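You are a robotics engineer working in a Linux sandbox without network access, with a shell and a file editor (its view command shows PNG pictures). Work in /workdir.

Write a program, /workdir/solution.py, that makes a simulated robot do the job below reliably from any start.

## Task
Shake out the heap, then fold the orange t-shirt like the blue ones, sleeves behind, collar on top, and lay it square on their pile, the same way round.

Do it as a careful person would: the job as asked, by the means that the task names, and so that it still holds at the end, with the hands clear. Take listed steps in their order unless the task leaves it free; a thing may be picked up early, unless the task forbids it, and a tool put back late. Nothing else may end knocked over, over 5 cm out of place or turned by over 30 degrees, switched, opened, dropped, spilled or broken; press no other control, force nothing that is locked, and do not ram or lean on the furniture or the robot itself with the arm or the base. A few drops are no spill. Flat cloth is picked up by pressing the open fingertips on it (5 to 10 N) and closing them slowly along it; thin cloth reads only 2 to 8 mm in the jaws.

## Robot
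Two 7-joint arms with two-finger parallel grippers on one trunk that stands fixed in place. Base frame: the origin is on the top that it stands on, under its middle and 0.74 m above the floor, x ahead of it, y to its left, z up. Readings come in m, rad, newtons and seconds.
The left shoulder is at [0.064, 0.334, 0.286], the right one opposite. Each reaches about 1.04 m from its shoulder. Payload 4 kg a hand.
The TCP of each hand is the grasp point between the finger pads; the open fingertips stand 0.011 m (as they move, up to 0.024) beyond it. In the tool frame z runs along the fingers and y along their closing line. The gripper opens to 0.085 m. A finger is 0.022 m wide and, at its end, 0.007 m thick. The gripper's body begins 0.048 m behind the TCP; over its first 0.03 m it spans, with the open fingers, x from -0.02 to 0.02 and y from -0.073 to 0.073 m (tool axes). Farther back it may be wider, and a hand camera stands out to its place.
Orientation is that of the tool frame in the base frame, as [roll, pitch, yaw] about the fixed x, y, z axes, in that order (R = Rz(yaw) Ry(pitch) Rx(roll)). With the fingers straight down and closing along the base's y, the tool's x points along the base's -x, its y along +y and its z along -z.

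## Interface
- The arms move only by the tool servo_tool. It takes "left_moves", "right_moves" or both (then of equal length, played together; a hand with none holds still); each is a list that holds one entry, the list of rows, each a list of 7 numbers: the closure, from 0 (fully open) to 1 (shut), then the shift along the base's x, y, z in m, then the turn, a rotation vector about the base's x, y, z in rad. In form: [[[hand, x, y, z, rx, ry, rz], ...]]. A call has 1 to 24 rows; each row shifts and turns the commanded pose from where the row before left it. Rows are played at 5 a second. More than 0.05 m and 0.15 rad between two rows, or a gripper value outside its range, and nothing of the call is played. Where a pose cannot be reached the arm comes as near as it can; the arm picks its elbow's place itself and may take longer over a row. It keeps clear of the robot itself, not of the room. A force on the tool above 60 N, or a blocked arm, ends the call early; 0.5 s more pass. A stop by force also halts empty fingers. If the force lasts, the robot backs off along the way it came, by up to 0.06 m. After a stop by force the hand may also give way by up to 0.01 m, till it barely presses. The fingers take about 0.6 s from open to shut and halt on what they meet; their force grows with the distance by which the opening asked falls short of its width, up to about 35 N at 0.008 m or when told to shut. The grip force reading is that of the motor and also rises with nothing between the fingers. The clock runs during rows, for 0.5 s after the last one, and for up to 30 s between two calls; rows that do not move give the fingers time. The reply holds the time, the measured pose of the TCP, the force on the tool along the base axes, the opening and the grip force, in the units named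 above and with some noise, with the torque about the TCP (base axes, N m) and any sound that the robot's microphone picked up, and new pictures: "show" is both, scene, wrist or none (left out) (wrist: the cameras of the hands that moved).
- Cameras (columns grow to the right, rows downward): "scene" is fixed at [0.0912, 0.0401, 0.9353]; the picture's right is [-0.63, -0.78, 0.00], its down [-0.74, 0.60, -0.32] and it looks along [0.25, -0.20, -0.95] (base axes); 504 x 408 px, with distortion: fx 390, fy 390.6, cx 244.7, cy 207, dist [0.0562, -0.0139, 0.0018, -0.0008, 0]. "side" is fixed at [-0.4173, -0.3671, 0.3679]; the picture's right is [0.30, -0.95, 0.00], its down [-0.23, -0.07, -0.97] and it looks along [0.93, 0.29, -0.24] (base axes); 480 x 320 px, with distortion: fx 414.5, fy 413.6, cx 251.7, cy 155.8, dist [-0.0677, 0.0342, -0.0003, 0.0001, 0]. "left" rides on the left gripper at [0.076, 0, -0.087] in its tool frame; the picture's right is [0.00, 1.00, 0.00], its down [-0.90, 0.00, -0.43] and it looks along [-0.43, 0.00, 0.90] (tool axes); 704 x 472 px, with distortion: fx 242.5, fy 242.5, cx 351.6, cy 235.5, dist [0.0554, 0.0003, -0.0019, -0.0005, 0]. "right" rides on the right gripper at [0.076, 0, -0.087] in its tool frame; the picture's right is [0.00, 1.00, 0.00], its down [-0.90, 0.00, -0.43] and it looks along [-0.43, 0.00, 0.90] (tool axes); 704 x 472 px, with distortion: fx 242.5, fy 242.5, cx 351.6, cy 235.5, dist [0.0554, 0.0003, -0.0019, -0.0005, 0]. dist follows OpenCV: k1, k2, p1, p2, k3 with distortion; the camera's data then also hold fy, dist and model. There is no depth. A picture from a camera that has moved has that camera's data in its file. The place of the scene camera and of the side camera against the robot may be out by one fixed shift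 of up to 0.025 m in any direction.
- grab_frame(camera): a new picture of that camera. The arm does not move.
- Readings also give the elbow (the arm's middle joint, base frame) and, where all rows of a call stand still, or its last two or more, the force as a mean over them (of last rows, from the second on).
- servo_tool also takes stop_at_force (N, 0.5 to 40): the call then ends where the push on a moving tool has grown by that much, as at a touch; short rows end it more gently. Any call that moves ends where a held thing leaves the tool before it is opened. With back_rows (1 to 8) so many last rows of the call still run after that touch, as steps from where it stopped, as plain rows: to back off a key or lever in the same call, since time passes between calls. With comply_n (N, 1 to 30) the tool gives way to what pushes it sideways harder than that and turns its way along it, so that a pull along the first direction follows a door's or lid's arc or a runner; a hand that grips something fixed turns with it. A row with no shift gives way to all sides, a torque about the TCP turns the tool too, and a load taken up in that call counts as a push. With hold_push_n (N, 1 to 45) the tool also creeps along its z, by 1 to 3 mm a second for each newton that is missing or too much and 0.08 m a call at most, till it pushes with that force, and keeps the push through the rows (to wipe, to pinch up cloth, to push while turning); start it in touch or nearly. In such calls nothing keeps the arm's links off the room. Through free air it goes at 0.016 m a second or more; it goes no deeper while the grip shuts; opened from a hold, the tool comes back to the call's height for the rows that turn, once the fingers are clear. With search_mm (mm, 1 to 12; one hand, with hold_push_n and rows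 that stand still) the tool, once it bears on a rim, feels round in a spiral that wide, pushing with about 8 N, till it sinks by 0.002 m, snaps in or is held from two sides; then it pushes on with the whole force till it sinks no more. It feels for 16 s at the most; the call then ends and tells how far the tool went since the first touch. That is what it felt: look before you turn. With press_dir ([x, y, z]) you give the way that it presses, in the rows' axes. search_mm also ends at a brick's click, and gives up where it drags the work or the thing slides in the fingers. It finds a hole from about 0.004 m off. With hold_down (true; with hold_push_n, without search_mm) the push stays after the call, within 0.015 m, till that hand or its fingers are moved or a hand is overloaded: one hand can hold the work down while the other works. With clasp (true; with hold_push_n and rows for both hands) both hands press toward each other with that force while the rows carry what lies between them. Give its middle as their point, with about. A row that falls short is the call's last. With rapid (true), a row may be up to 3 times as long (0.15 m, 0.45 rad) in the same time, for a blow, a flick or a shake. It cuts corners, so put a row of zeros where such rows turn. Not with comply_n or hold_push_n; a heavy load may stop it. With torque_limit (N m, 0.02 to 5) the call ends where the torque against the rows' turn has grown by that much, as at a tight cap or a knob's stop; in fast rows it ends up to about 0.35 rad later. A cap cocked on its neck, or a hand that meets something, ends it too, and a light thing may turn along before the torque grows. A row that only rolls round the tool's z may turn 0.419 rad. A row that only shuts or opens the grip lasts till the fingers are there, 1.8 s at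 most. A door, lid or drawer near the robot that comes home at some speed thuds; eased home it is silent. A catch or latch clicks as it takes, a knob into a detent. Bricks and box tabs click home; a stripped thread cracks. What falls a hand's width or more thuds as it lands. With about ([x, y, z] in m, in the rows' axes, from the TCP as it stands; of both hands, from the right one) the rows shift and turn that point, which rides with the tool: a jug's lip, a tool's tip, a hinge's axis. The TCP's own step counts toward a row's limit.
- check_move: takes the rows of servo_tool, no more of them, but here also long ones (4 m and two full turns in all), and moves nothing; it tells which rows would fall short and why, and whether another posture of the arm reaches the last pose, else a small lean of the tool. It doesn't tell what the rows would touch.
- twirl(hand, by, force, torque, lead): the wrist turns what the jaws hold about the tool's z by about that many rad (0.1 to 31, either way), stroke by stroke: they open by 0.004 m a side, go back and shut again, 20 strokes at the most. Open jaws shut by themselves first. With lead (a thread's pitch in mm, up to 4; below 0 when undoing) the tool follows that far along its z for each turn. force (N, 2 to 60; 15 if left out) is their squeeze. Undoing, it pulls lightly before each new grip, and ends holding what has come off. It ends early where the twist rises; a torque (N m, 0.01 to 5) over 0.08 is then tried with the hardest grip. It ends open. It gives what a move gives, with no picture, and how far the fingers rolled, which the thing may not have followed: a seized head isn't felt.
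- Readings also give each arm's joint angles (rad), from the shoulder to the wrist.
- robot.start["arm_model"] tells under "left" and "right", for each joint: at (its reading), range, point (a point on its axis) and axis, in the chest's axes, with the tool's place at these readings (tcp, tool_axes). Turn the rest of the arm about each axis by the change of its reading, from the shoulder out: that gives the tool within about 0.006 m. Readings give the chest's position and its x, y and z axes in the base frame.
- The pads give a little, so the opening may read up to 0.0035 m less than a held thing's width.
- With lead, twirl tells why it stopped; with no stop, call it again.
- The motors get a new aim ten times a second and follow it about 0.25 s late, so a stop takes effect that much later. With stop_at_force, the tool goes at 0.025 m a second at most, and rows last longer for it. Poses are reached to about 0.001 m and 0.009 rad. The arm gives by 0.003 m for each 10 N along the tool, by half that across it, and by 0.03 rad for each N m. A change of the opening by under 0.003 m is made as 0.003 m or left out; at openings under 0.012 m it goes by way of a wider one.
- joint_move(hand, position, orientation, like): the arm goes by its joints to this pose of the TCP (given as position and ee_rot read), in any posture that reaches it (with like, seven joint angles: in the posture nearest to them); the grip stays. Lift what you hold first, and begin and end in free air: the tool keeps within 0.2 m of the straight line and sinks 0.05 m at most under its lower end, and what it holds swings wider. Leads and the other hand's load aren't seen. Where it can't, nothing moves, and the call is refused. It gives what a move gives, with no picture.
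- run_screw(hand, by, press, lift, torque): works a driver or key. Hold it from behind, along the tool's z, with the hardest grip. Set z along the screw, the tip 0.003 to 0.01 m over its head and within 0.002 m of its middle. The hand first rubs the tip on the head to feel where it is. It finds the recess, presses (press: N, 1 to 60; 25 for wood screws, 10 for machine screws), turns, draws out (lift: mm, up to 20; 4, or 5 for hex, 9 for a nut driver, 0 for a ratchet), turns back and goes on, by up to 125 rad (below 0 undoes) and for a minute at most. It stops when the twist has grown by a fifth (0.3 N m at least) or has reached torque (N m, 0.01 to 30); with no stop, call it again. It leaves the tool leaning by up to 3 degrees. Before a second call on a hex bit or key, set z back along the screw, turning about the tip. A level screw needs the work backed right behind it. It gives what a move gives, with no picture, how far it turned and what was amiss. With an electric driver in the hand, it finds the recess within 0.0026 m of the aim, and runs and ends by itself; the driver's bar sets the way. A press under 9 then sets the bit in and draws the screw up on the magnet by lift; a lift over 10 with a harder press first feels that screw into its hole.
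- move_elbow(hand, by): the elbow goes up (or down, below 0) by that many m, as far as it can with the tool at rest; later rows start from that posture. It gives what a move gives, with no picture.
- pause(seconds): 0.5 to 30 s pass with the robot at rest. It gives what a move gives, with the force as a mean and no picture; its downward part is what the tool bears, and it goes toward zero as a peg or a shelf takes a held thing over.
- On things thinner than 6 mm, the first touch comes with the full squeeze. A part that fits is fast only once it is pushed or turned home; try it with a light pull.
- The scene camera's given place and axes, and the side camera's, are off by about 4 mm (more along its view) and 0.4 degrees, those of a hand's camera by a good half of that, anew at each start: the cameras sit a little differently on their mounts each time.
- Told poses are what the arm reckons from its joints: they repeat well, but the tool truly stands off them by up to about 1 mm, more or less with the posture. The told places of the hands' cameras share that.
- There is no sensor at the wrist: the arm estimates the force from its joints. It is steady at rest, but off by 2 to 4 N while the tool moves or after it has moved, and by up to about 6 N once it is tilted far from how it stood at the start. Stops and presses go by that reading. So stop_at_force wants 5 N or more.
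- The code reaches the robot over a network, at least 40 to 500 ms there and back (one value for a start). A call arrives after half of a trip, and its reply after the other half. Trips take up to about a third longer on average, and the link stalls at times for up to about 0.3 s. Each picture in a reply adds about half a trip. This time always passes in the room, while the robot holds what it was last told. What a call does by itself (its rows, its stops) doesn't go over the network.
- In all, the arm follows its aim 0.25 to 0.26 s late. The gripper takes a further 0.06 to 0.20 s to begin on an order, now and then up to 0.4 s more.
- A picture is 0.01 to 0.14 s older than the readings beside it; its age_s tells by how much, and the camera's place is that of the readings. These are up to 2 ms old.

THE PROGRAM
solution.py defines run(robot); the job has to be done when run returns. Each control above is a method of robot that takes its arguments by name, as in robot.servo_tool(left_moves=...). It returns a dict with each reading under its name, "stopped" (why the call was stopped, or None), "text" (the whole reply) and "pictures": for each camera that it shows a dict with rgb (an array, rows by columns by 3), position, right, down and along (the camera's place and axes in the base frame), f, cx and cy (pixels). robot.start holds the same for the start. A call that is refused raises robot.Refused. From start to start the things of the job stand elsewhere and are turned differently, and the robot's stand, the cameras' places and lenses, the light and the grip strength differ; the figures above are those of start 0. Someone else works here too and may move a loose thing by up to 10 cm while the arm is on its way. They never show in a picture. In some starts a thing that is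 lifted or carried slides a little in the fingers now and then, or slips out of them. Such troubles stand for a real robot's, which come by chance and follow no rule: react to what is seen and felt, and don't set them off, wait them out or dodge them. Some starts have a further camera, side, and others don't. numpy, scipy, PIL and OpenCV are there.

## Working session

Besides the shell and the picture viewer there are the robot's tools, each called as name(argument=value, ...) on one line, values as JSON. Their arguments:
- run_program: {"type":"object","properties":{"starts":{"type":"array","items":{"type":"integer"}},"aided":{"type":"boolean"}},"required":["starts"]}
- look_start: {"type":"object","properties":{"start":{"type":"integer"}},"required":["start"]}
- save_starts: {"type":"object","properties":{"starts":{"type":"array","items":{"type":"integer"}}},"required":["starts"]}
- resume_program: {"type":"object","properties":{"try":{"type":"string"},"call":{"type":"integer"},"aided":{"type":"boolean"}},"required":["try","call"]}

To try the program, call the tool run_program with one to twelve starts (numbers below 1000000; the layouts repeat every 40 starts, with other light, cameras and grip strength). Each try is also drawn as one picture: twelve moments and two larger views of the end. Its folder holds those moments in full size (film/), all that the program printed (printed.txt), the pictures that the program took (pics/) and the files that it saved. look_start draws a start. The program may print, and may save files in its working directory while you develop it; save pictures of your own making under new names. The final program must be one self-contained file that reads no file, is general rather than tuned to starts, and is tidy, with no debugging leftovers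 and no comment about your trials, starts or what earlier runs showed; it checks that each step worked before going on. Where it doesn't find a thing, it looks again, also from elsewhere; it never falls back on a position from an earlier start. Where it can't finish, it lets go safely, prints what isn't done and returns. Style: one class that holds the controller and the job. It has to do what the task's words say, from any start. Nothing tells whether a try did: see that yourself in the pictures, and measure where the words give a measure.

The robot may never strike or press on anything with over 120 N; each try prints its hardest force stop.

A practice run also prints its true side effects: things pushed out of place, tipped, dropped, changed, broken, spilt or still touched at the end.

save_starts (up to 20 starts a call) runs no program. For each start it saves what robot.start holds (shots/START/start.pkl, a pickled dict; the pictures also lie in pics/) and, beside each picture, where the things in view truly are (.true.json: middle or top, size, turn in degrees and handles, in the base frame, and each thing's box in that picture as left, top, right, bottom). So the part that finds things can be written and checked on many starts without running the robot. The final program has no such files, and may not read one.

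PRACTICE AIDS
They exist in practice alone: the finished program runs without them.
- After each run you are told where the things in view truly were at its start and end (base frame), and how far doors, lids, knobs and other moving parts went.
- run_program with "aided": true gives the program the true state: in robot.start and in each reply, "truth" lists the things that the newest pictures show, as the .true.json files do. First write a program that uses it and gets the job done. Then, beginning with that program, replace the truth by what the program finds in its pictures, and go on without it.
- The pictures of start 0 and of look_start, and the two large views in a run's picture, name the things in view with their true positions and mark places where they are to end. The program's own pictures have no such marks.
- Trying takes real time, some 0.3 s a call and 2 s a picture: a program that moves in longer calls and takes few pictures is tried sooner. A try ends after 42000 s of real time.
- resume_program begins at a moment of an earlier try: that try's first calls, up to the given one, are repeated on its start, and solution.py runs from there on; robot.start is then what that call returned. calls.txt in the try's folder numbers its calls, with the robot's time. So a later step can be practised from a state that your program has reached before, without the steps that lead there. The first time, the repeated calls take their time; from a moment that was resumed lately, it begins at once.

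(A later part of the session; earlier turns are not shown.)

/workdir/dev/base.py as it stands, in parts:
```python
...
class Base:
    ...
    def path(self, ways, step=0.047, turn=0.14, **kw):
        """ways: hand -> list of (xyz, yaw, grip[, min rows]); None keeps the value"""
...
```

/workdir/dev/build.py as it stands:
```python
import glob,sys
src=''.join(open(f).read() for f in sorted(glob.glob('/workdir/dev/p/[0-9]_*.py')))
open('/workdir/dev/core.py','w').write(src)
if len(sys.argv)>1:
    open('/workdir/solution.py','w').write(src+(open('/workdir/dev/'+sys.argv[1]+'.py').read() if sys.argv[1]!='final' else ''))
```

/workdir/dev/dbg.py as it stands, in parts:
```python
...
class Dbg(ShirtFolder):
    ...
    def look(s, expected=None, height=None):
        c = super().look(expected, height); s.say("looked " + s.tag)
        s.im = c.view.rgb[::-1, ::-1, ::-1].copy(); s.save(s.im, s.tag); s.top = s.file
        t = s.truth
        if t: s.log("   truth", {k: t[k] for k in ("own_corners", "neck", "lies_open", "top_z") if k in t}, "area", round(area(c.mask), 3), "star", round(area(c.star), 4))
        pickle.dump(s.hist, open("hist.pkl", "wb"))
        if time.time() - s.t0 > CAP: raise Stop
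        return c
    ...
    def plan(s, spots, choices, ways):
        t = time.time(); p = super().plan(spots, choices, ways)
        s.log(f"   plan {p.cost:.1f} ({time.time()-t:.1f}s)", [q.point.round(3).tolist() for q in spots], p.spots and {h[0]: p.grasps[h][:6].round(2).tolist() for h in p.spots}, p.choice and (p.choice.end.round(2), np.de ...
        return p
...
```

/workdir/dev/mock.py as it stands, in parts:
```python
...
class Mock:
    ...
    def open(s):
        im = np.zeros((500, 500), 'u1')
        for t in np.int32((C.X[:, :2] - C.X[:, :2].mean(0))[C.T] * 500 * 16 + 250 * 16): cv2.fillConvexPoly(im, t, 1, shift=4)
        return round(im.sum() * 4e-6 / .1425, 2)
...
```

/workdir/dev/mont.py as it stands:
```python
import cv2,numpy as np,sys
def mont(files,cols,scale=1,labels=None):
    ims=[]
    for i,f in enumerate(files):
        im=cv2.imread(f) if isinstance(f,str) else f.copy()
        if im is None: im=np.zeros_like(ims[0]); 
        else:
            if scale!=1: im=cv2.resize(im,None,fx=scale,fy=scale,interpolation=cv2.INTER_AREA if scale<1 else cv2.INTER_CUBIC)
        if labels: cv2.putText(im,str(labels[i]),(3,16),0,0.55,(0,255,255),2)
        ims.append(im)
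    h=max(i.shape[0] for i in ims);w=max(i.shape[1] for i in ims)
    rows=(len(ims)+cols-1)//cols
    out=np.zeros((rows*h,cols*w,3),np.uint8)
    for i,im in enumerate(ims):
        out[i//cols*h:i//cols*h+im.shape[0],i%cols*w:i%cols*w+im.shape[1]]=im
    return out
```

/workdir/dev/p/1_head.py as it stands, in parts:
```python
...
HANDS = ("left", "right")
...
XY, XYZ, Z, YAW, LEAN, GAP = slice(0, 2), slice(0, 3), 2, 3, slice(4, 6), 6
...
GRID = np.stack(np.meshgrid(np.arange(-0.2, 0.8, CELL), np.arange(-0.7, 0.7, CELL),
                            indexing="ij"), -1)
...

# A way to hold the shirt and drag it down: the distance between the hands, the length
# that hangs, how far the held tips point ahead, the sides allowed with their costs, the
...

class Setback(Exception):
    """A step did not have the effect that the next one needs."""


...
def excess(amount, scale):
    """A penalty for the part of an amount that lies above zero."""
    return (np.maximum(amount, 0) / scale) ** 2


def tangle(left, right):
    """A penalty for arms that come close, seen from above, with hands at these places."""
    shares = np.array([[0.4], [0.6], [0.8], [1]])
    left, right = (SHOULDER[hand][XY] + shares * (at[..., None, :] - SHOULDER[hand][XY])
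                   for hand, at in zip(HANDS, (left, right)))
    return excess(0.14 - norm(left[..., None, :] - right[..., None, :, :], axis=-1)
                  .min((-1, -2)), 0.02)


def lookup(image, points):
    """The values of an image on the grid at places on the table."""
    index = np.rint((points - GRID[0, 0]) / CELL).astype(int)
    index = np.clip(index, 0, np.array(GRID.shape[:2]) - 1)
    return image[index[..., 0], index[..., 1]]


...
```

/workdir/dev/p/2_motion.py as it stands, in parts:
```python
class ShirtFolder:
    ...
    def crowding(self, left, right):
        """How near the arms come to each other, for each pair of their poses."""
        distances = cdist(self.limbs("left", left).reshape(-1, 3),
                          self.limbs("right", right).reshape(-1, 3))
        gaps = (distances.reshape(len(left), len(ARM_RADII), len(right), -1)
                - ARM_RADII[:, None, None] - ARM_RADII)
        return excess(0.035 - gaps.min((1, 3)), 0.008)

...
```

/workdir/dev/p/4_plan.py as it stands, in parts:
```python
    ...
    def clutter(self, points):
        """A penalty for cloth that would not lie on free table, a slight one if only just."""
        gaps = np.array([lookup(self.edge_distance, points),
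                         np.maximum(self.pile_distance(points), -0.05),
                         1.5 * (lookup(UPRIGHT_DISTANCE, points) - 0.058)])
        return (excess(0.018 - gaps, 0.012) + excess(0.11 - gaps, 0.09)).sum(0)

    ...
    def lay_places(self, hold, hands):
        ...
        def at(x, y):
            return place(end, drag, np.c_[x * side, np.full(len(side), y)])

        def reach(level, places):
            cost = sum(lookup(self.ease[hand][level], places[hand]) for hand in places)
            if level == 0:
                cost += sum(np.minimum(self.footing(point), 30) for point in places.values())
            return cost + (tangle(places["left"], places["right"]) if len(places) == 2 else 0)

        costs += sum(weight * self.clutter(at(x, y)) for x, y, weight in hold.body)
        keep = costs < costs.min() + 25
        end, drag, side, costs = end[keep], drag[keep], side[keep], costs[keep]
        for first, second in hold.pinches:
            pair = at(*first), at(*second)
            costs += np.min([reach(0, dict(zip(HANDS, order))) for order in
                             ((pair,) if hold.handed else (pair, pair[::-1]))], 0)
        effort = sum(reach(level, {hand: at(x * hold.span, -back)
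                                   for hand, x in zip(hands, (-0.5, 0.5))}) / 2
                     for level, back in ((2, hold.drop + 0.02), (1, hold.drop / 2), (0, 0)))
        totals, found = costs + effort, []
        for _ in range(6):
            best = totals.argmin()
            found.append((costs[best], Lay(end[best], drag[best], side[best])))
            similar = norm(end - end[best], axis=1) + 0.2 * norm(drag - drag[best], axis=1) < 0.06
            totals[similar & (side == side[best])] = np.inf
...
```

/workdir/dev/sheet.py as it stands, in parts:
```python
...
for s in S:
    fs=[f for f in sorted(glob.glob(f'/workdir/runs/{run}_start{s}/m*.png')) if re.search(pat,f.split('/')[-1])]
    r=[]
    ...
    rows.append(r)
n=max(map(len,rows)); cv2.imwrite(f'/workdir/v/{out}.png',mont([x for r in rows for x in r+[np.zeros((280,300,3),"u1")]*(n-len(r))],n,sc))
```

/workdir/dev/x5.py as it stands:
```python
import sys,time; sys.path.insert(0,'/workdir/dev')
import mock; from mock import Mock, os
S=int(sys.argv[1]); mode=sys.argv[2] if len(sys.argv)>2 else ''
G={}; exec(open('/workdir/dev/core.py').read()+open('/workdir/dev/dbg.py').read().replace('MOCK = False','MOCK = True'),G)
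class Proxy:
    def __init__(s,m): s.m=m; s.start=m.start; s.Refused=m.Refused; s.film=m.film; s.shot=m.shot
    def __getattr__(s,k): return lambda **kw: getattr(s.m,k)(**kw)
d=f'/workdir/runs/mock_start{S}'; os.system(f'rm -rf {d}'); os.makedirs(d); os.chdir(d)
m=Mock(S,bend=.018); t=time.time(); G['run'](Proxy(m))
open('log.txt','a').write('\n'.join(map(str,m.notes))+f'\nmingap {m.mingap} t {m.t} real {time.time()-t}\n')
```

View /workdir/v/a.png

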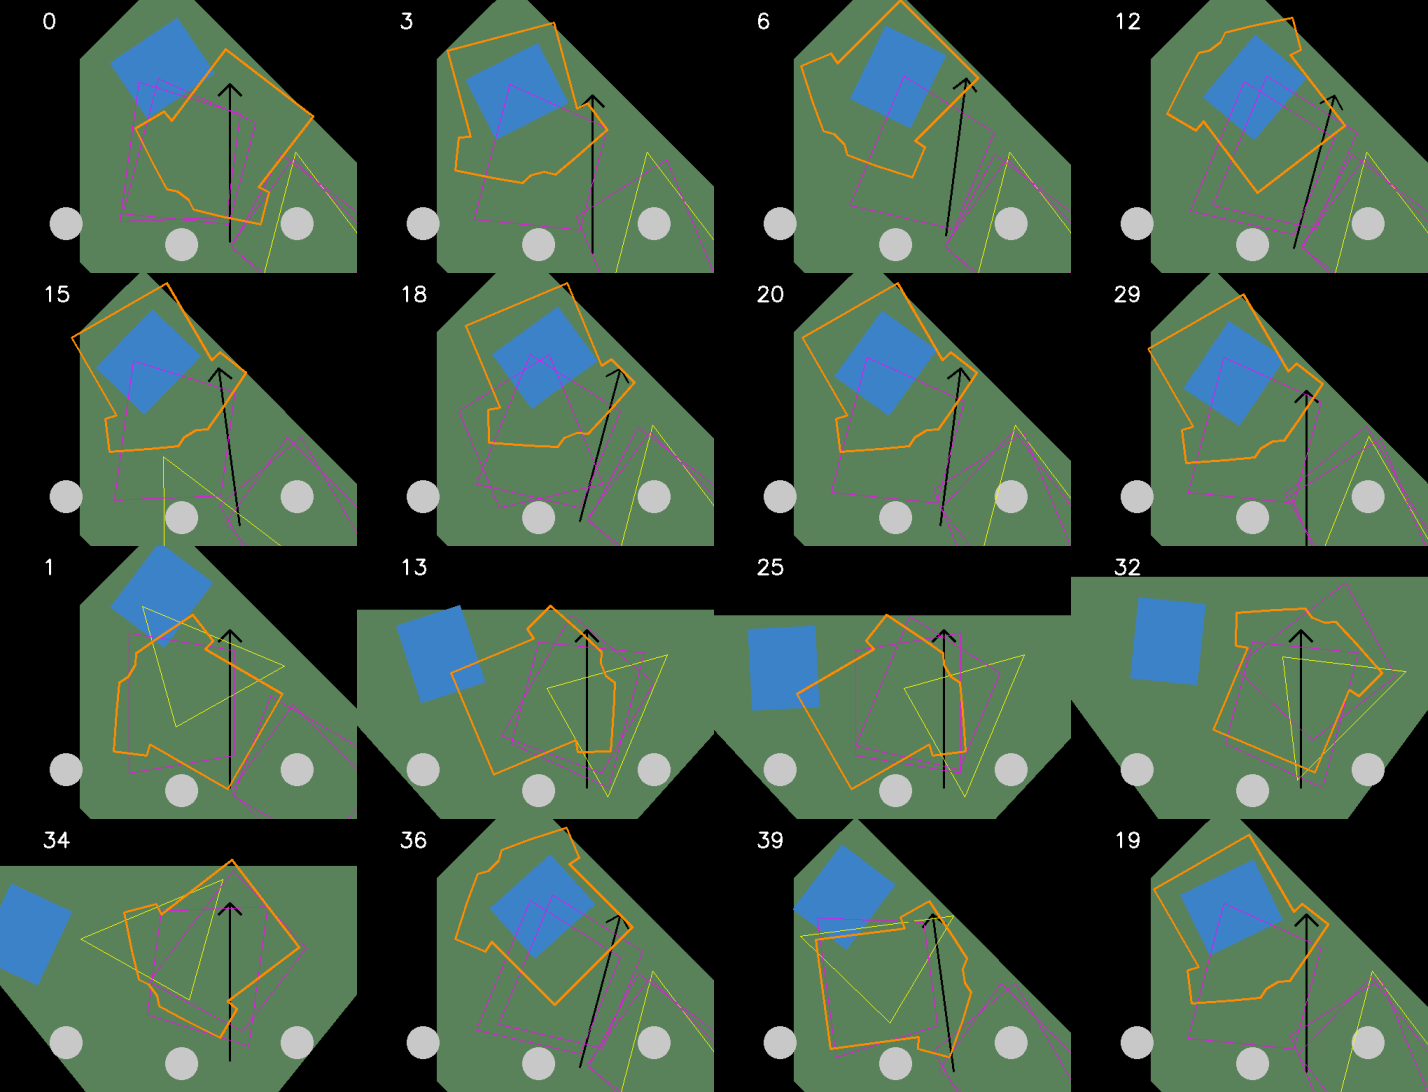

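```bash
cd /workdir; python3 - <<'E'
p='/workdir/dev/p/1_head.py'; s=open(p).read()
a=s.index("# A way to hold the shirt"); b=s.index("class Setback")
s=s[:a]+'''# A way to hold the shirt and drag it down. It gives the distance between the hands, the
# length that hangs, how far the held tips point ahead, and the sides allowed with their
# costs. The rest is in the lay's axes, for side 1: the boxes that need free table (half
# width, front, rear, weight), and the pairs of points to be pinched later, by any hands
# (`pinches`) or by the left and the right one (`handed`).
Hold = namedtuple("Hold", "span drop splay sides boxes pinches handed")
BY_ONE_TIP = Hold(
    0.0, 0.46, 1.57, sides=((1, 0),),
    boxes=((0.05, -0.05, -0.3, 0.1), (0.05, -0.33, -0.47, 0.3)),
    pinches=(((0, 0), (0, -0.44)), ((0.04, 0), (0.04, -0.35)), ((-0.04, 0), (-0.04, -0.35))),
    handed=())
BY_THE_ENDS = Hold(
    0.44, 0.27, 0.0, sides=((1, 0), (-1, 0)),
    boxes=((0.22, 0.01, -0.1, 0.03), (0.13, -0.14, -0.29, 0.05)),
    pinches=(((-0.21, -0.02), (0.1, -0.28)), ((-0.1, -0.28), (0.21, -0.02))), handed=())
BY_THE_SLEEVES = Hold(
    0.4, 0.3, 0.0, sides=((1, 0), (-1, 4)),
    boxes=((0.2, 0.01, -0.04, 0.02), (0.15, -0.08, -0.22, 0.03), (0.16, -0.27, -0.32, 0.2)),
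    pinches=(), handed=(((-0.14, -0.29), (0.14, -0.29)),))
BY_THE_HEM = Hold(
    0.285, 0.4, 0.8, sides=((-1, 0),),
    boxes=((0.1, 0.02, -0.37, 0.3), (0.155, 0.02, -0.33, 0.06), (0.21, -0.25, -0.32, 0.02),
           (0.05, -0.395, -0.395, 0.3)),
    pinches=(((0.13, 0), (0.175, -0.28)), ((-0.13, 0), (-0.175, -0.28))),
    handed=(((-0.07, 0), (0.07, 0)), ((-0.07, -0.19), (0.07, -0.19)),
            ((-0.07, -0.35), (0.07, -0.35))))
TO_CHANGE_HANDS = Hold(
    0.285, 0.4, 0.8, sides=((1, 2), (-1, 0)),
    boxes=((0.15, 0.02, -0.08, 0.2), (0.15, -0.12, -0.3, 0.02), (0.05, -0.38, -0.38, 0.02)),
    pinches=(), handed=(((-0.14, 0), (0.14, 0)),))


'''+s[b:]
open(p,'w').write(s)
p='/workdir/dev/p/4_plan.py'; s=open(p).read()
a=s.index("        costs += sum(weight * self.clutter"); b=s.index("        effort = sum(")
s=s[:a]+'''        clutter = self.clutter(GRID)
        for half, front, rear, weight in hold.boxes:
            for x, y in itertools.product(np.linspace(-half, half, int(half / 0.025) + 2),
                                          np.linspace(front, rear, int((front - rear) / 0.05) + 2)):
                costs += weight * lookup(clutter, at(x, y))
            keep = costs < costs.min() + 60
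            end, drag, side, costs = end[keep], drag[keep], side[keep], costs[keep]
        for points in hold.pinches + hold.handed:
            pair = at(*points[0]), at(*points[1])
            orders = (pair, pair[::-1]) if points in hold.pinches else (pair,)
            costs += np.min([reach(0, dict(zip(HANDS, order))) for order in orders], 0)
'''+s[b:]
open(p,'w').write(s)
p='/workdir/dev/p/2_motion.py'; s=open(p).read()
s=s.replace("        return excess(0.035 - gaps.min((1, 3)), 0.008)","        crossing = np.minimum(tangle(left[:, None, XY], right[:, XY]), 12)\n        return excess(0.035 - gaps.min((1, 3)), 0.008) + crossing")
open(p,'w').write(s)
p='/workdir/dev/p/1_head.py'; s=open(p).read()
s=s.replace("return excess(0.14 - norm(left","return excess(0.125 - norm(left")
open(p,'w').write(s)
E
python3 dev/build.py
cat > dev/k1.sh <<'E'
cd /workdir; export OMP_NUM_THREADS=1; python3 dev/k1.py $1 a > /tmp/a.txt & python3 dev/k1.py $2 b > /tmp/b.txt; wait; cat /tmp/a.txt /tmp/b.txt; python3 -c "
import cv2,numpy as np
cv2.imwrite('v/a.png',np.vstack([cv2.imread('v/a.png'),cv2.imread('v/b.png')]))"
E
bash dev/k1.sh 0,3,6,12,15,18,20,29 1,13,25,32,34,36,39,19
```

```text
 0 rope  0.0 ends   0.7 sl   0.7   1.1   1.1   0.7 hem   5.1   4.2   4.2   5.1 th  -75 side   9.7(0.36)  11.1(0.00) half   2.1(0.12) stack   1.3(0.12) 12s
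 3 rope  0.2 ends   1.7 sl   3.2   1.5   3.6   5.4 hem  13.8  14.5  14.5  13.8 th  -75 side   9.0(0.36)   1.0(0.00) half   2.4(0.24) stack   3.6(0.12) 12s
 6 rope  0.2 ends   1.2 sl   1.4   2.3   2.5   1.5 hem  11.0  10.6  10.6  11.0 th   75 side   0.7(0.00)  13.4(0.36) half   1.7(0.12) stack   0.7(0.12) 13s
12 rope  0.2 ends   1.2 sl   1.8   2.9   3.8   1.8 hem  17.0  17.0  18.1  17.0 th  -38 side   1.8(0.36)   0.7(0.00) half  10.3(0.36) stack   8.3(0.24) 12s
15 rope  0.2 ends   3.0 sl   3.9   2.9   3.9   5.5 hem  12.6  12.6  12.6  10.8 th  -75 side  16.4(0.24)   5.4(0.00) half   2.4(0.24) stack   1.4(0.12) 10s
18 rope  0.2 ends   1.4 sl   1.8   3.0   3.1   2.0 hem  15.3  14.0  14.0  15.3 th  -75 side   9.4(0.36)   0.6(0.00) half   1.6(0.12) stack   0.4(0.12) 16s
20 rope  0.2 ends   3.5 sl   4.9   2.7   3.3   5.9 hem  19.8  19.1  19.1  18.1 th  -83 side  16.8(0.24)   1.7(0.00) half   3.5(0.12) stack   1.6(0.12) 17s
29 rope  0.3 ends   4.9 sl   4.9   2.6   3.5   6.2 hem  22.7  22.7  22.7  21.6 th  -75 side  12.5(0.36)  14.9(0.00) half   2.4(0.24) stack   2.2(0.24) 12s
 1 rope  0.0 ends   0.6 sl   0.9   1.0   0.9   0.7 hem   4.0   3.1   3.1   4.0 th  -75 side   9.7(0.36)   0.6(0.00) half   2.1(0.12) stack   0.9(0.12) 13s
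13 rope  0.0 ends   0.4 sl   0.6   0.4   0.4   0.5 hem   4.0   3.3   3.3   4.0 th   52 side   2.9(0.24)   2.8(0.36) half   3.0(0.36) stack   1.0(0.12) 15s
25 rope  0.0 ends   0.4 sl   0.9   0.4   0.4   0.8 hem   3.1   2.9   2.9   3.1 th   60 side   2.7(0.24)   4.1(0.36) half   2.7(0.36) stack   0.7(0.12) 13s
32 rope  0.0 ends   0.3 sl   0.5   0.4   0.4   0.5 hem   1.8   1.9   1.9   1.8 th  -23 side   0.1(0.00)   0.2(0.00) half  11.6(0.24) stack   0.4(0.12) 17s
34 rope  0.0 ends   0.2 sl   0.5   0.3   0.3   0.5 hem   1.5   1.5   1.5   1.5 th   60 side   0.6(0.00)   2.3(0.24) half   1.8(0.24) stack  14.9(0.12) 19s
36 rope  0.2 ends   1.2 sl   1.8   3.0   3.5   1.9 hem  16.7  16.7  17.6  16.7 th   75 side   0.9(0.12)  17.5(0.24) half   2.2(0.24) stack   2.3(0.24) 15s
39 rope  0.1 ends   1.7 sl   2.2   2.1   2.7   2.7 hem   7.4   7.4   7.4   5.9 th  -75 side   9.7(0.36)   0.6(0.00) half   2.1(0.12) stack   0.8(0.12) 13s
19 rope  0.2 ends   1.8 sl   3.2   1.4   3.5   5.4 hem  12.4  13.1  13.1  12.4 th  -75 side   9.0(0.36)   0.8(0.00) half   2.4(0.24) stack   3.9(0.12) 11s
```

View /workdir/v/a.png

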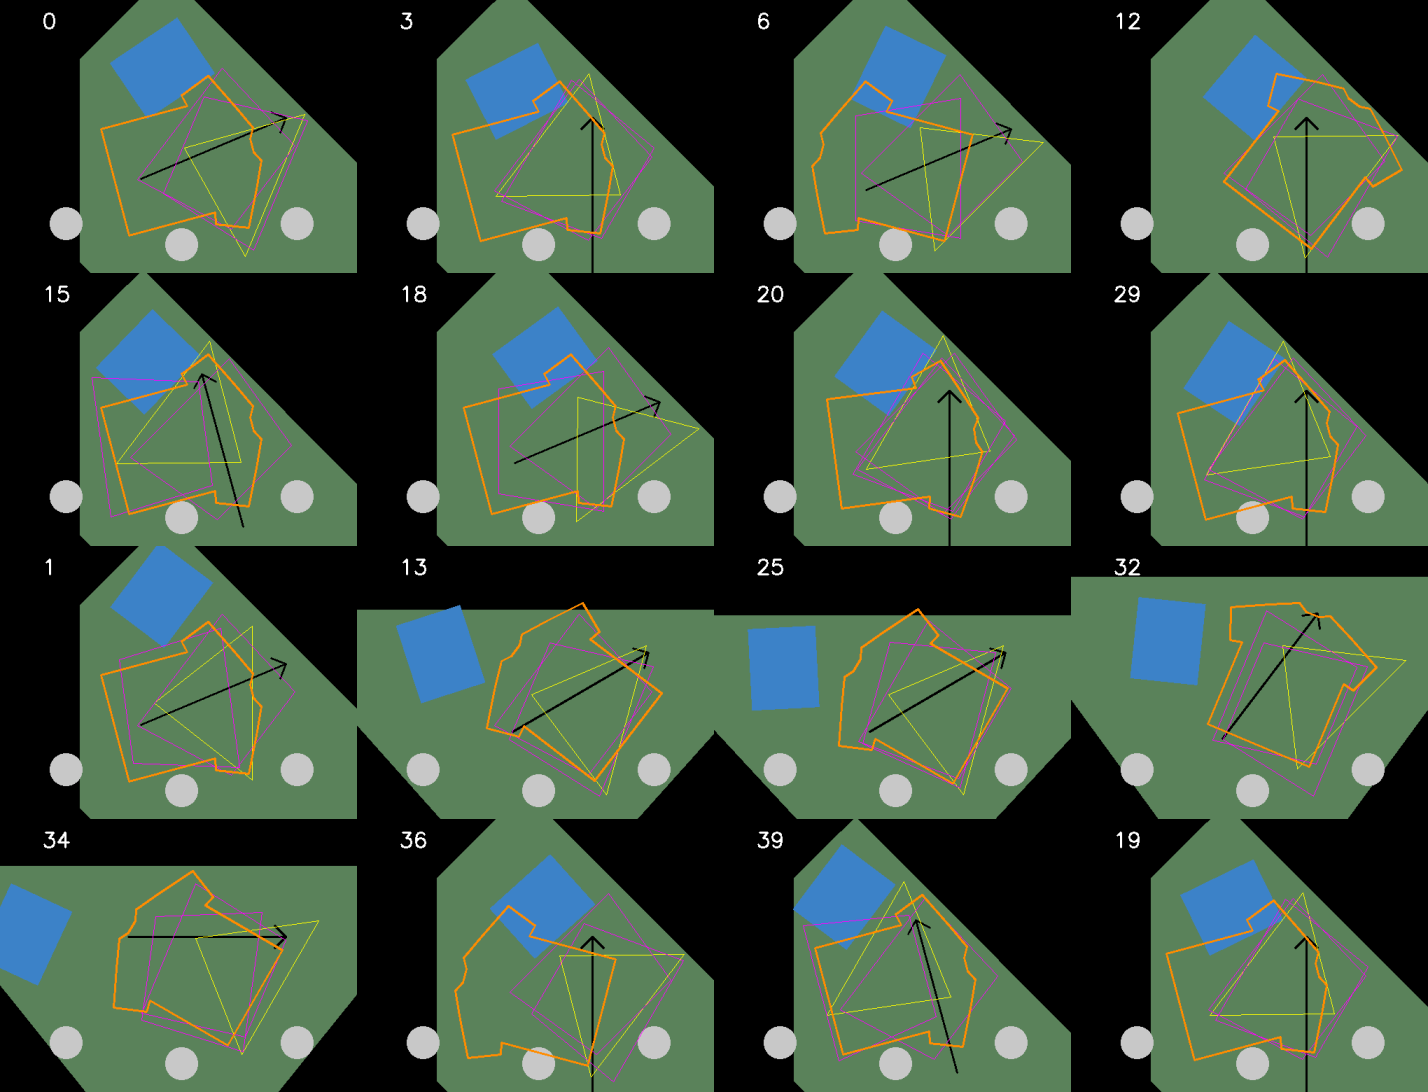

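```bash
cd /workdir; sed -i 's/if t: s.log("   truth", {k: t\[k\] for k/if t: s.log("   truth", {k: np.round(t[k], 3).tolist() for k/; s/p.choice and (p.choice.end.round(2), np.degrees(heading(p.choice.drag)).round(), p.choice.side))/p.choice and (p.choice.end.round(2).tolist(), int(np.degrees(heading(p.choice.drag))), int(p.choice.side)))/' dev/dbg.py
cat > dev/sh2.py <<'E'
"""sh2.py run regex out starts scale cols: all pictures of tries, cropped round the shirt"""
import sys,glob,re; sys.path.insert(0,'/workdir/dev')
from mont import *
run,pat,out=sys.argv[1:4]; S=sys.argv[4].split(',') if sys.argv[4]!='all' else sorted([d.split('start')[1] for d in glob.glob(f'/workdir/runs/{run}_start*')],key=int)
sc=float(sys.argv[5]); cols=int(sys.argv[6]); wrap=len(sys.argv)>7; N=290; tiles=[]
for s in S:
    r=[]
    for f in sorted(glob.glob(f'/workdir/runs/{run}_start{s}/m*.png'),key=lambda f:int(re.search(r'/m(\d+)',f)[1])):
        if not re.search(pat,f.split('/')[-1]): continue
        im=cv2.imread(f); a=im.astype(int); m=((a[...,2]>1.7*a[...,0])&(a[...,2]>110)).astype('u1'); m=cv2.morphologyEx(m,cv2.MORPH_OPEN,np.ones((5,5)))
        n,l,st,c=cv2.connectedComponentsWithStats(m); k=1+np.argmax(st[1:,4]) if n>1 else 0; x,y=st[k,:2]+st[k,2:4]//2
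        im=cv2.copyMakeBorder(im,N,N,N,N,0)[y+N//2:y+N//2+N,x+N//2:x+N//2+N].copy()
        cv2.putText(im,s+' '+f.split('/')[-1][1:-4],(3,20),0,.7,(0,255,255),2); r.append(im)
    tiles+=r if wrap else r+[np.zeros((N,N,3),'u1')]*(-len(r)%cols)
cv2.imwrite(f'/workdir/v/{out}.png',mont(tiles,cols,sc))
E
export OMP_NUM_THREADS=1; (timeout 560 python3 dev/x5.py 20 &  timeout 560 python3 dev/x5.py 0; wait); grep -v 'joint_move\|truth' runs/mock_start20/log.txt runs/mock_start0/log.txt -h | cut -c1-210; python3 dev/sh2.py mock . a 0,20 .6 10
```

```text
   pile [0.44  0.029] 144.0 [0.196 0.236]
[19s 9 #10] surveyed l [0.422, 0.061, 0.393] F[-1.7, -1.3, 0.4] w0.085 r [0.36, -0.5, 0.33] F[0.2, 0.7, -0.2] w0.085
   table 0.59
[37s 10 #15] looked heap l [0.36, 0.5, 0.33] F[-0.8, 0.2, 1.0] w0.085 r [0.137, -0.18, 0.463] F[-1.4, -0.9, 0.0] w0.085
   plan 0.7 (1.2s) [[0.258, -0.177]] {'r': [0.26, -0.18, 0.03, 3.11, 0.12, -0.0]} ([0.12, -0.14], 14, 1)
[48s 16 #20] pinched l [0.36, 0.5, 0.33] F[0.5, -0.6, 0.7] w0.085 r [0.261, -0.178, 0.026] F[-0.4, 0.0, 2.0] w0.005
[62s 69 #24] laid l [0.36, 0.5, 0.33] F[0.4, -1.2, -0.3] w0.085 r [0.132, -0.137, 0.132] F[-0.2, -0.3, -0.3] w0.036
[73s 70 #28] looked rope l [0.36, 0.5, 0.33] F[-0.8, 1.1, -1.1] w0.085 r [-0.091, -0.201, 0.463] F[0.6, 0.8, 0.4] w0.085
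   plan 0.6 (0.1s) [[-0.16, -0.22]] {'r': [-0.16, -0.22, 0.03, 3.65, -0.1, -0.06]} ([0.17, -0.14], 7, 1)
[82s 73 #33] pinched l [0.36, 0.5, 0.33] F[1.4, 1.4, -0.0] w0.085 r [-0.162, -0.222, 0.026] F[-0.6, 0.9, 1.8] w0.005
[99s 103 #38] laid l [0.36, 0.5, 0.33] F[0.1, 0.2, -0.7] w0.085 r [0.18, -0.139, 0.132] F[0.3, 0.7, -0.4] w0.036
[109s 104 #42] looked rope l [0.36, 0.5, 0.33] F[-1.4, 0.1, -0.4] w0.085 r [-0.05, -0.173, 0.463] F[1.2, 1.5, 0.6] w0.085
   plan 3.4 (4.2s) [[0.19, -0.102], [-0.161, -0.249]] {'l': [0.19, -0.1, 0.03, 0.13, 0.0, 0.0], 'r': [-0.16, -0.25, 0.03, 0.38, -0.11, -0.04]} ([0.33, -0.03], 59, 1)
[121s 118 #48] pinched l [0.19, -0.102, 0.026] F[-0.7, -0.1, 1.6] w0.005 r [-0.164, -0.25, 0.026] F[1.7, -0.3, 2.7] w0.005
    SHORT right 0.185 0.15 [ 0.35 -0.38  0.35  2.2   0.    0.13  0.  ] [3.054, -1.106, 0.02, 2.368, -0.117, 2.042, -0.886]
    SHORT right 0.01 0.01 [ 0.2  -0.39  0.27  2.21 -0.15  0.14  0.  ] [3.054, -1.114, -0.044, 2.378, -0.185, 2.042, -0.935]
    SHORT right 0.009 0.01 [ 0.2  -0.4   0.26  2.21 -0.16  0.14  0.  ] [3.054, -1.122, -0.112, 2.384, -0.258, 2.042, -0.987]
    SHORT right 0.011 0.01 [ 0.2  -0.41  0.26  2.21 -0.16  0.14  0.  ] [3.054, -1.125, -0.135, 2.384, -0.283, 2.042, -1.004]
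    SHORT right 0.007 0.01 [ 0.2  -0.42  0.26  2.21 -0.17  0.14  0.  ] [3.054, -1.132, -0.207, 2.383, -0.361, 2.042, -1.059]
    SHORT right 0.01 0.01 [ 0.21 -0.43  0.26  2.21 -0.17  0.14  0.  ] [3.054, -1.135, -0.232, 2.381, -0.388, 2.042, -1.078]
[138s 192 #60] stretched 0.255 -> 0.372 l [-0.025, -0.132, 0.35] F[4.2, -3.9, -1.5] w0.005 r [0.198, -0.43, 0.254] F[-2.7, 2.8, 2.0] w0.005
[146s 224 #63] laid l [0.173, 0.075, 0.132] F[1.2, -0.0, -0.9] w0.036 r [0.497, -0.117, 0.132] F[0.0, 0.4, -0.4] w0.036
[156s 225 #67] looked diam l [0.36, 0.5, 0.33] F[-0.2, 0.9, -0.5] w0.085 r [0.264, -0.14, 0.463] F[-0.5, 0.2, 1.1] w0.085
   shape 0.87 None [True, True, True, True]
   plan 5.7 (2.7s) [[0.093, -0.027], [0.455, -0.148]] {'l': [0.11, -0.03, 0.03, -0.23, 0.35, -0.08], 'r': [0.46, -0.15, 0.03, -1.32, 0.0, -0.0]} ([0.3, -0.01], 52, 1)
[168s 240 #73] pinched l [0.113, -0.032, 0.027] F[-0.2, -0.4, 6.6] w0.005 r [0.455, -0.148, 0.026] F[0.4, -0.7, 0.9] w0.005
[175s 275 #77] stretched 0.362 -> 0.398 l [-0.057, -0.145, 0.38] F[3.7, -2.2, 1.7] w0.005 r [0.259, -0.387, 0.38] F[-5.0, 3.2, -0.5] w0.005
[182s 314 #80] laid l [0.146, 0.119, 0.132] F[-0.4, -0.1, -1.0] w0.036 r [0.461, -0.124, 0.132] F[1.3, -1.2, 0.8] w0.036
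[198s 316 #87] looked sleeves l [0.36, 0.5, 0.33] F[-0.2, -0.6, 0.9] w0.085 r [0.223, -0.014, 0.463] F[-0.8, -0.1, 0.5] w0.085
   shape 0.62 None [True, False, True, True]
[198s 316 #87] SETBACK the hem is not to be found l [0.36, 0.5, 0.33] F[-0.2, -0.6, 0.9] w0.085 r [0.223, -0.014, 0.463] F[-0.8, -0.1, 0.5] w0.085
[217s 317 #93] looked again l [0.224, -0.008, 0.463] F[0.5, -0.1, 0.1] w0.085 r [0.36, -0.5, 0.33] F[-0.5, -1.4, -1.2] w0.085
   plan 0.6 (0.2s) [[0.369, -0.156]] {'r': [0.37, -0.16, 0.03, -1.39, 0.0, -0.0]} ([0.2, -0.16], 0, 1)
[227s 323 #98] pinched l [0.36, 0.5, 0.33] F[-0.1, -0.3, 0.8] w0.085 r [0.369, -0.156, 0.026] F[-1.9, 0.0, 1.7] w0.005
[241s 361 #102] laid l [0.36, 0.5, 0.33] F[0.6, -0.5, 2.1] w0.085 r [0.212, -0.156, 0.132] F[1.4, 0.6, 0.1] w0.036
[259s 362 #107] looked rope l [0.36, 0.5, 0.33] F[0.9, -1.1, 1.3] w0.085 r [-0.02, -0.16, 0.463] F[1.1, 0.5, 0.7] w0.085
   plan 0.5 (0.1s) [[-0.184, -0.123]] {'r': [-0.18, -0.12, 0.03, 2.98, -0.0, 0.0]} ([0.12, -0.14], 14, 1)
[269s 374 #112] pinched l [0.36, 0.5, 0.33] F[-0.0, -0.8, -0.9] w0.085 r [-0.184, -0.123, 0.026] F[0.5, -0.1, 2.5] w0.005
[285s 451 #117] laid l [0.36, 0.5, 0.33] F[0.6, -0.1, -0.6] w0.085 r [0.132, -0.137, 0.132] F[-0.2, 0.1, 1.8] w0.036
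[296s 452 #121] looked rope l [0.36, 0.5, 0.33] F[-1.6, -0.7, -0.6] w0.085 r [-0.091, -0.201, 0.463] F[0.5, 1.1, -0.2] w0.085
   plan 0.6 (0.1s) [[-0.188, -0.26]] {'r': [-0.19, -0.26, 0.03, 3.83, -0.09, -0.08]} ([0.17, -0.14], 7, 1)
[306s 459 #126] pinched l [0.36, 0.5, 0.33] F[1.6, 0.1, -0.0] w0.085 r [-0.19, -0.262, 0.026] F[1.2, -2.2, 1.8] w0.005
[322s 499 #131] laid l [0.36, 0.5, 0.33] F[-1.3, 0.2, -0.9] w0.085 r [0.18, -0.138, 0.132] F[0.8, -0.0, -0.0] w0.036
[333s 500 #135] looked rope l [0.36, 0.5, 0.33] F[-0.6, -0.6, -0.2] w0.085 r [-0.05, -0.173, 0.463] F[0.6, -0.5, -2.5] w0.085
   plan 3.2 (1.4s) [[0.192, -0.15], [-0.181, -0.186]] {'l': [0.19, -0.15, 0.03, -0.48, 0.0, -0.0], 'r': [-0.18, -0.19, 0.03, 0.36, 0.0, 0.0]} ([0.33, -0.03], 59, 1)
[344s 512 #141] pinched l [0.192, -0.15, 0.026] F[-0.4, -0.4, 0.8] w0.005 r [-0.181, -0.186, 0.026] F[0.6, -1.2, 2.2] w0.005
    SHORT right 0.182 0.15 [ 0.35 -0.37  0.35  2.2   0.    0.    0.  ] [3.054, -1.095, -0.266, 2.318, -0.247, 2.042, -1.057]
    SHORT right 0.007 0.01 [ 0.19 -0.41  0.27  2.2  -0.15 -0.02  0.  ] [3.054, -1.097, -0.335, 2.313, -0.319, 2.042, -1.114]
    SHORT right 0.01 0.01 [ 0.2  -0.41  0.27  2.2  -0.15 -0.02  0.  ] [3.054, -1.098, -0.358, 2.31, -0.344, 2.042, -1.133]
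   pile [0.503 0.055] 123.9 [0.195 0.236]
[26s 9 #11] surveyed l [0.486, 0.09, 0.393] F[-0.0, 0.8, -0.1] w0.085 r [0.36, -0.5, 0.33] F[-1.1, 1.4, 0.5] w0.085
   table 0.641
[44s 10 #16] looked heap l [0.36, 0.5, 0.33] F[-0.5, -0.0, -0.8] w0.085 r [0.157, -0.184, 0.463] F[-0.7, 0.0, -0.4] w0.085
   plan 0.5 (1.4s) [[0.246, -0.071]] {'r': [0.25, -0.07, 0.03, 0.73, 0.0, 0.0]} ([0.38, -0.3], -59, 1)
[54s 15 #21] pinched l [0.36, 0.5, 0.33] F[-0.7, -0.2, 0.2] w0.085 r [0.246, -0.071, 0.026] F[-0.3, -1.2, 1.3] w0.005
[68s 26 #25] laid l [0.36, 0.5, 0.33] F[-1.0, 0.9, 1.2] w0.085 r [0.382, -0.311, 0.132] F[1.1, -0.5, 0.2] w0.036
[71s 27 #28] looked rope l [0.36, 0.5, 0.33] F[0.5, 0.9, 0.8] w0.085 r [0.262, -0.111, 0.463] F[-0.3, 0.3, 0.3] w0.085
   plan 0.5 (0.0s) [[0.17, 0.132]] {'r': [0.17, 0.13, 0.03, 1.68, -0.0, 0.0]} ([0.38, -0.3], -59, 1)
[81s 30 #33] pinched l [0.36, 0.5, 0.33] F[-0.6, 0.6, -0.3] w0.085 r [0.17, 0.132, 0.026] F[-0.4, 1.7, 1.3] w0.005
[97s 42 #38] laid l [0.36, 0.5, 0.33] F[0.5, -0.6, -0.6] w0.085 r [0.382, -0.311, 0.132] F[-0.2, -0.5, -0.9] w0.036
[107s 43 #42] looked rope l [0.36, 0.5, 0.33] F[1.5, -0.5, -0.7] w0.085 r [0.262, -0.111, 0.463] F[0.1, -0.1, -0.3] w0.085
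   plan 13.2 (5.1s) [[0.369, -0.294], [0.083, 0.05]] {'l': [0.37, -0.29, 0.03, -1.06, 0.0, -0.0], 'r': [0.08, 0.06, 0.03, -0.85, -0.32, 0.36]} ([0.14, -0.27], -135, -1)
[119s 52 #48] pinched l [0.369, -0.294, 0.026] F[-1.0, 0.0, 0.7] w0.005 r [0.076, 0.057, 0.026] F[1.3, -1.5, 6.4] w0.005
[128s 66 #50] stretched 0.458 -> 0.458 l [0.179, 0.099, 0.35] F[3.9, -2.2, 0.0] w0.005 r [0.503, -0.225, 0.35] F[-2.7, 4.5, 1.0] w0.005
[135s 77 #53] laid l [-0.034, -0.114, 0.132] F[-1.5, 0.6, -1.7] w0.036 r [0.289, -0.438, 0.132] F[-0.5, 0.1, -0.8] w0.036
[154s 78 #58] looked diam l [0.36, 0.5, 0.33] F[0.4, -1.6, -0.7] w0.085 r [0.221, -0.182, 0.463] F[1.0, 0.2, 1.5] w0.085
   shape 0.98 None [True, True, True, True]
   plan 0.9 (3.0s) [[-0.022, -0.116], [0.352, -0.215]] {'l': [-0.02, -0.12, 0.03, -0.97, 0.07, -0.1], 'r': [0.35, -0.21, 0.03, 0.21, 0.0, 0.0]} ([0.34, 0.0], 52, 1)
[165s 89 #64] pinched l [-0.02, -0.118, 0.026] F[9.8, -1.7, 4.1] w0.005 r [0.352, -0.215, 0.026] F[-11.4, 2.8, 1.7] w0.005
[170s 105 #66] stretched 0.385 -> 0.374 l [0.001, -0.136, 0.38] F[5.6, -4.3, -0.1] w0.005 r [0.297, -0.364, 0.38] F[-5.1, 2.8, 0.4] w0.005
[178s 125 #69] laid l [0.203, 0.127, 0.132] F[1.0, -0.5, -0.3] w0.036 r [0.499, -0.1, 0.132] F[0.3, 0.4, -0.0] w0.036
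[181s 126 #72] looked sleeves l [0.36, 0.5, 0.33] F[0.3, 1.7, -0.5] w0.085 r [0.256, -0.11, 0.463] F[-1.3, 0.6, 0.2] w0.085
   shape 0.97 False [True, True, True, True]
   plan 6.0 (2.3s) [[0.046, -0.14], [0.249, -0.301]] {'l': [0.05, -0.14, 0.03, -0.67, 0.0, -0.0], 'r': [0.25, -0.3, 0.03, -0.47, 0.21, -0.11]} ([0.18, 0.16], 105, -1)
[193s 131 #78] pinched l [0.046, -0.14, 0.026] F[-0.8, -0.4, 3.3] w0.005 r [0.253, -0.304, 0.027] F[0.5, -0.2, 4.7] w0.005
[200s 135 #80] stretched 0.265 -> 0.265 l [0.42, -0.207, 0.48] F[-4.7, -1.2, -0.1] w0.005 r [0.165, -0.276, 0.48] F[1.9, 2.1, -0.1] w0.005
[208s 141 #83] laid l [0.308, 0.21, 0.132] F[0.4, 0.1, -0.2] w0.036 r [0.053, 0.141, 0.132] F[0.6, -1.3, -0.4] w0.036
[227s 142 #88] looked flat l [0.229, -0.021, 0.463] F[0.6, -2.5, 0.5] w0.085 r [0.36, -0.5, 0.33] F[0.4, -0.5, -0.3] w0.085
   flat [0.177 0.197] -75.2 1.0 -0.219 0.23
   plan 7.8 (0.1s) [[0.055, 0.145], [0.061, -0.147]] {'l': [0.07, 0.14, 0.03, -1.11, 0.11, -0.22], 'r': [0.07, -0.14, 0.03, -1.11, -0.11, 0.22]} None
[238s 144 #94] pinched l [0.069, 0.144, 0.027] F[-0.8, 0.0, 2.0] w0.005 r [0.071, -0.139, 0.027] F[0.1, 1.7, 2.9] w0.005
[253s 148 #100] looked side l [0.36, 0.5, 0.33] F[0.3, -0.4, 0.6] w0.085 r [0.226, -0.006, 0.463] F[-0.3, -1.1, -1.9] w0.085
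   extent [-0.219 -0.015] [0.099 0.417]
   plan 7.0 (0.2s) [[0.309, 0.21], [0.439, -0.067]] {'l': [0.31, 0.21, 0.03, -1.31, 0.0, -0.0], 'r': [0.41, -0.07, 0.03, 1.53, 0.0, 0.0]} None
[264s 152 #106] pinched l [0.309, 0.21, 0.026] F[0.5, -1.2, 1.6] w0.005 r [0.414, -0.074, 0.026] F[-1.5, -0.6, 1.7] w0.005
[279s 155 #112] looked side l [0.36, 0.5, 0.33] F[-1.1, 0.4, -1.2] w0.085 r [0.226, -0.006, 0.463] F[0.8, -0.8, -1.1] w0.085
   extent [-0.084 -0.013] [0.098 0.416]
   plan 4.2 (0.1s) [[0.233, 0.189], [0.12, 0.159]] {'l': [0.24, 0.19, 0.03, 0.26, 0.23, 0.06], 'r': [0.12, 0.16, 0.03, 3.4, -0.12, -0.03]} None
[291s 160 #118] pinched l [0.238, 0.19, 0.027] F[-1.7, -1.0, 3.8] w0.005 r [0.117, 0.158, 0.026] F[0.8, 0.0, 3.5] w0.005
[302s 174 #123] looked half l [0.36, 0.5, 0.33] F[-0.8, 0.3, -0.4] w0.085 r [0.253, -0.109, 0.463] F[0.7, 0.4, 0.0] w0.085
   extent [-0.107  0.217] [0.099 0.441]
   pile [0.503 0.056] 124.0 [0.195 0.236]
   plan 2.4 (0.1s) [[0.292, -0.028], [0.174, -0.06]] {'l': [0.29, -0.03, 0.03, 0.26, 0.12, 0.03], 'r': [0.17, -0.06, 0.03, 3.4, -0.0, -0.0]} None
[331s 188 #134] pinched l [0.294, -0.027, 0.026] F[-2.0, 0.0, 3.6] w0.005 r [0.174, -0.06, 0.026] F[0.8, 0.0, 1.5] w0.005
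[347s 248 #140] looked end l [0.492, 0.056, 0.413] F[0.7, -1.0, -1.3] w0.085 r [0.36, -0.5, 0.33] F[0.4, 0.9, 1.2] w0.085
STACK BAD the shirt does not lie square on the pile
[347s 248 #140] end l [0.492, 0.056, 0.413] F[0.7, -1.0, -1.3] w0.085 r [0.36, -0.5, 0.33] F[0.4, 0.9, 1.2] w0.085
(164.4, 'overstretch 0.036')
(167.5, 'overstretch 0.033')
(176.0, 'press right 111 N at [ 0.492 -0.11   0.036]')
(176.1, 'press right 105 N at [ 0.493 -0.109  0.038]')
(176.2, 'press right 96 N at [ 0.494 -0.108  0.041]')
(176.3, 'press right 86 N at [ 0.495 -0.106  0.044]')
(176.4, 'press right 74 N at [ 0.496 -0.105  0.047]')
(176.5, 'press right 33 N at [ 0.497 -0.103  0.06 ]')
(204.5, 'HIT right-post -0.009 (17, 21) L[0.34 0.1  0.13] R[0.08 0.03 0.13]')
(207.6, 'HIT right-post -0.051 (18, 20) L[0.31 0.21 0.12] R[0.05 0.14 0.12]')
mingap -0.06045781613006214 t 347.4000000000105 real 248.18993520736694
```

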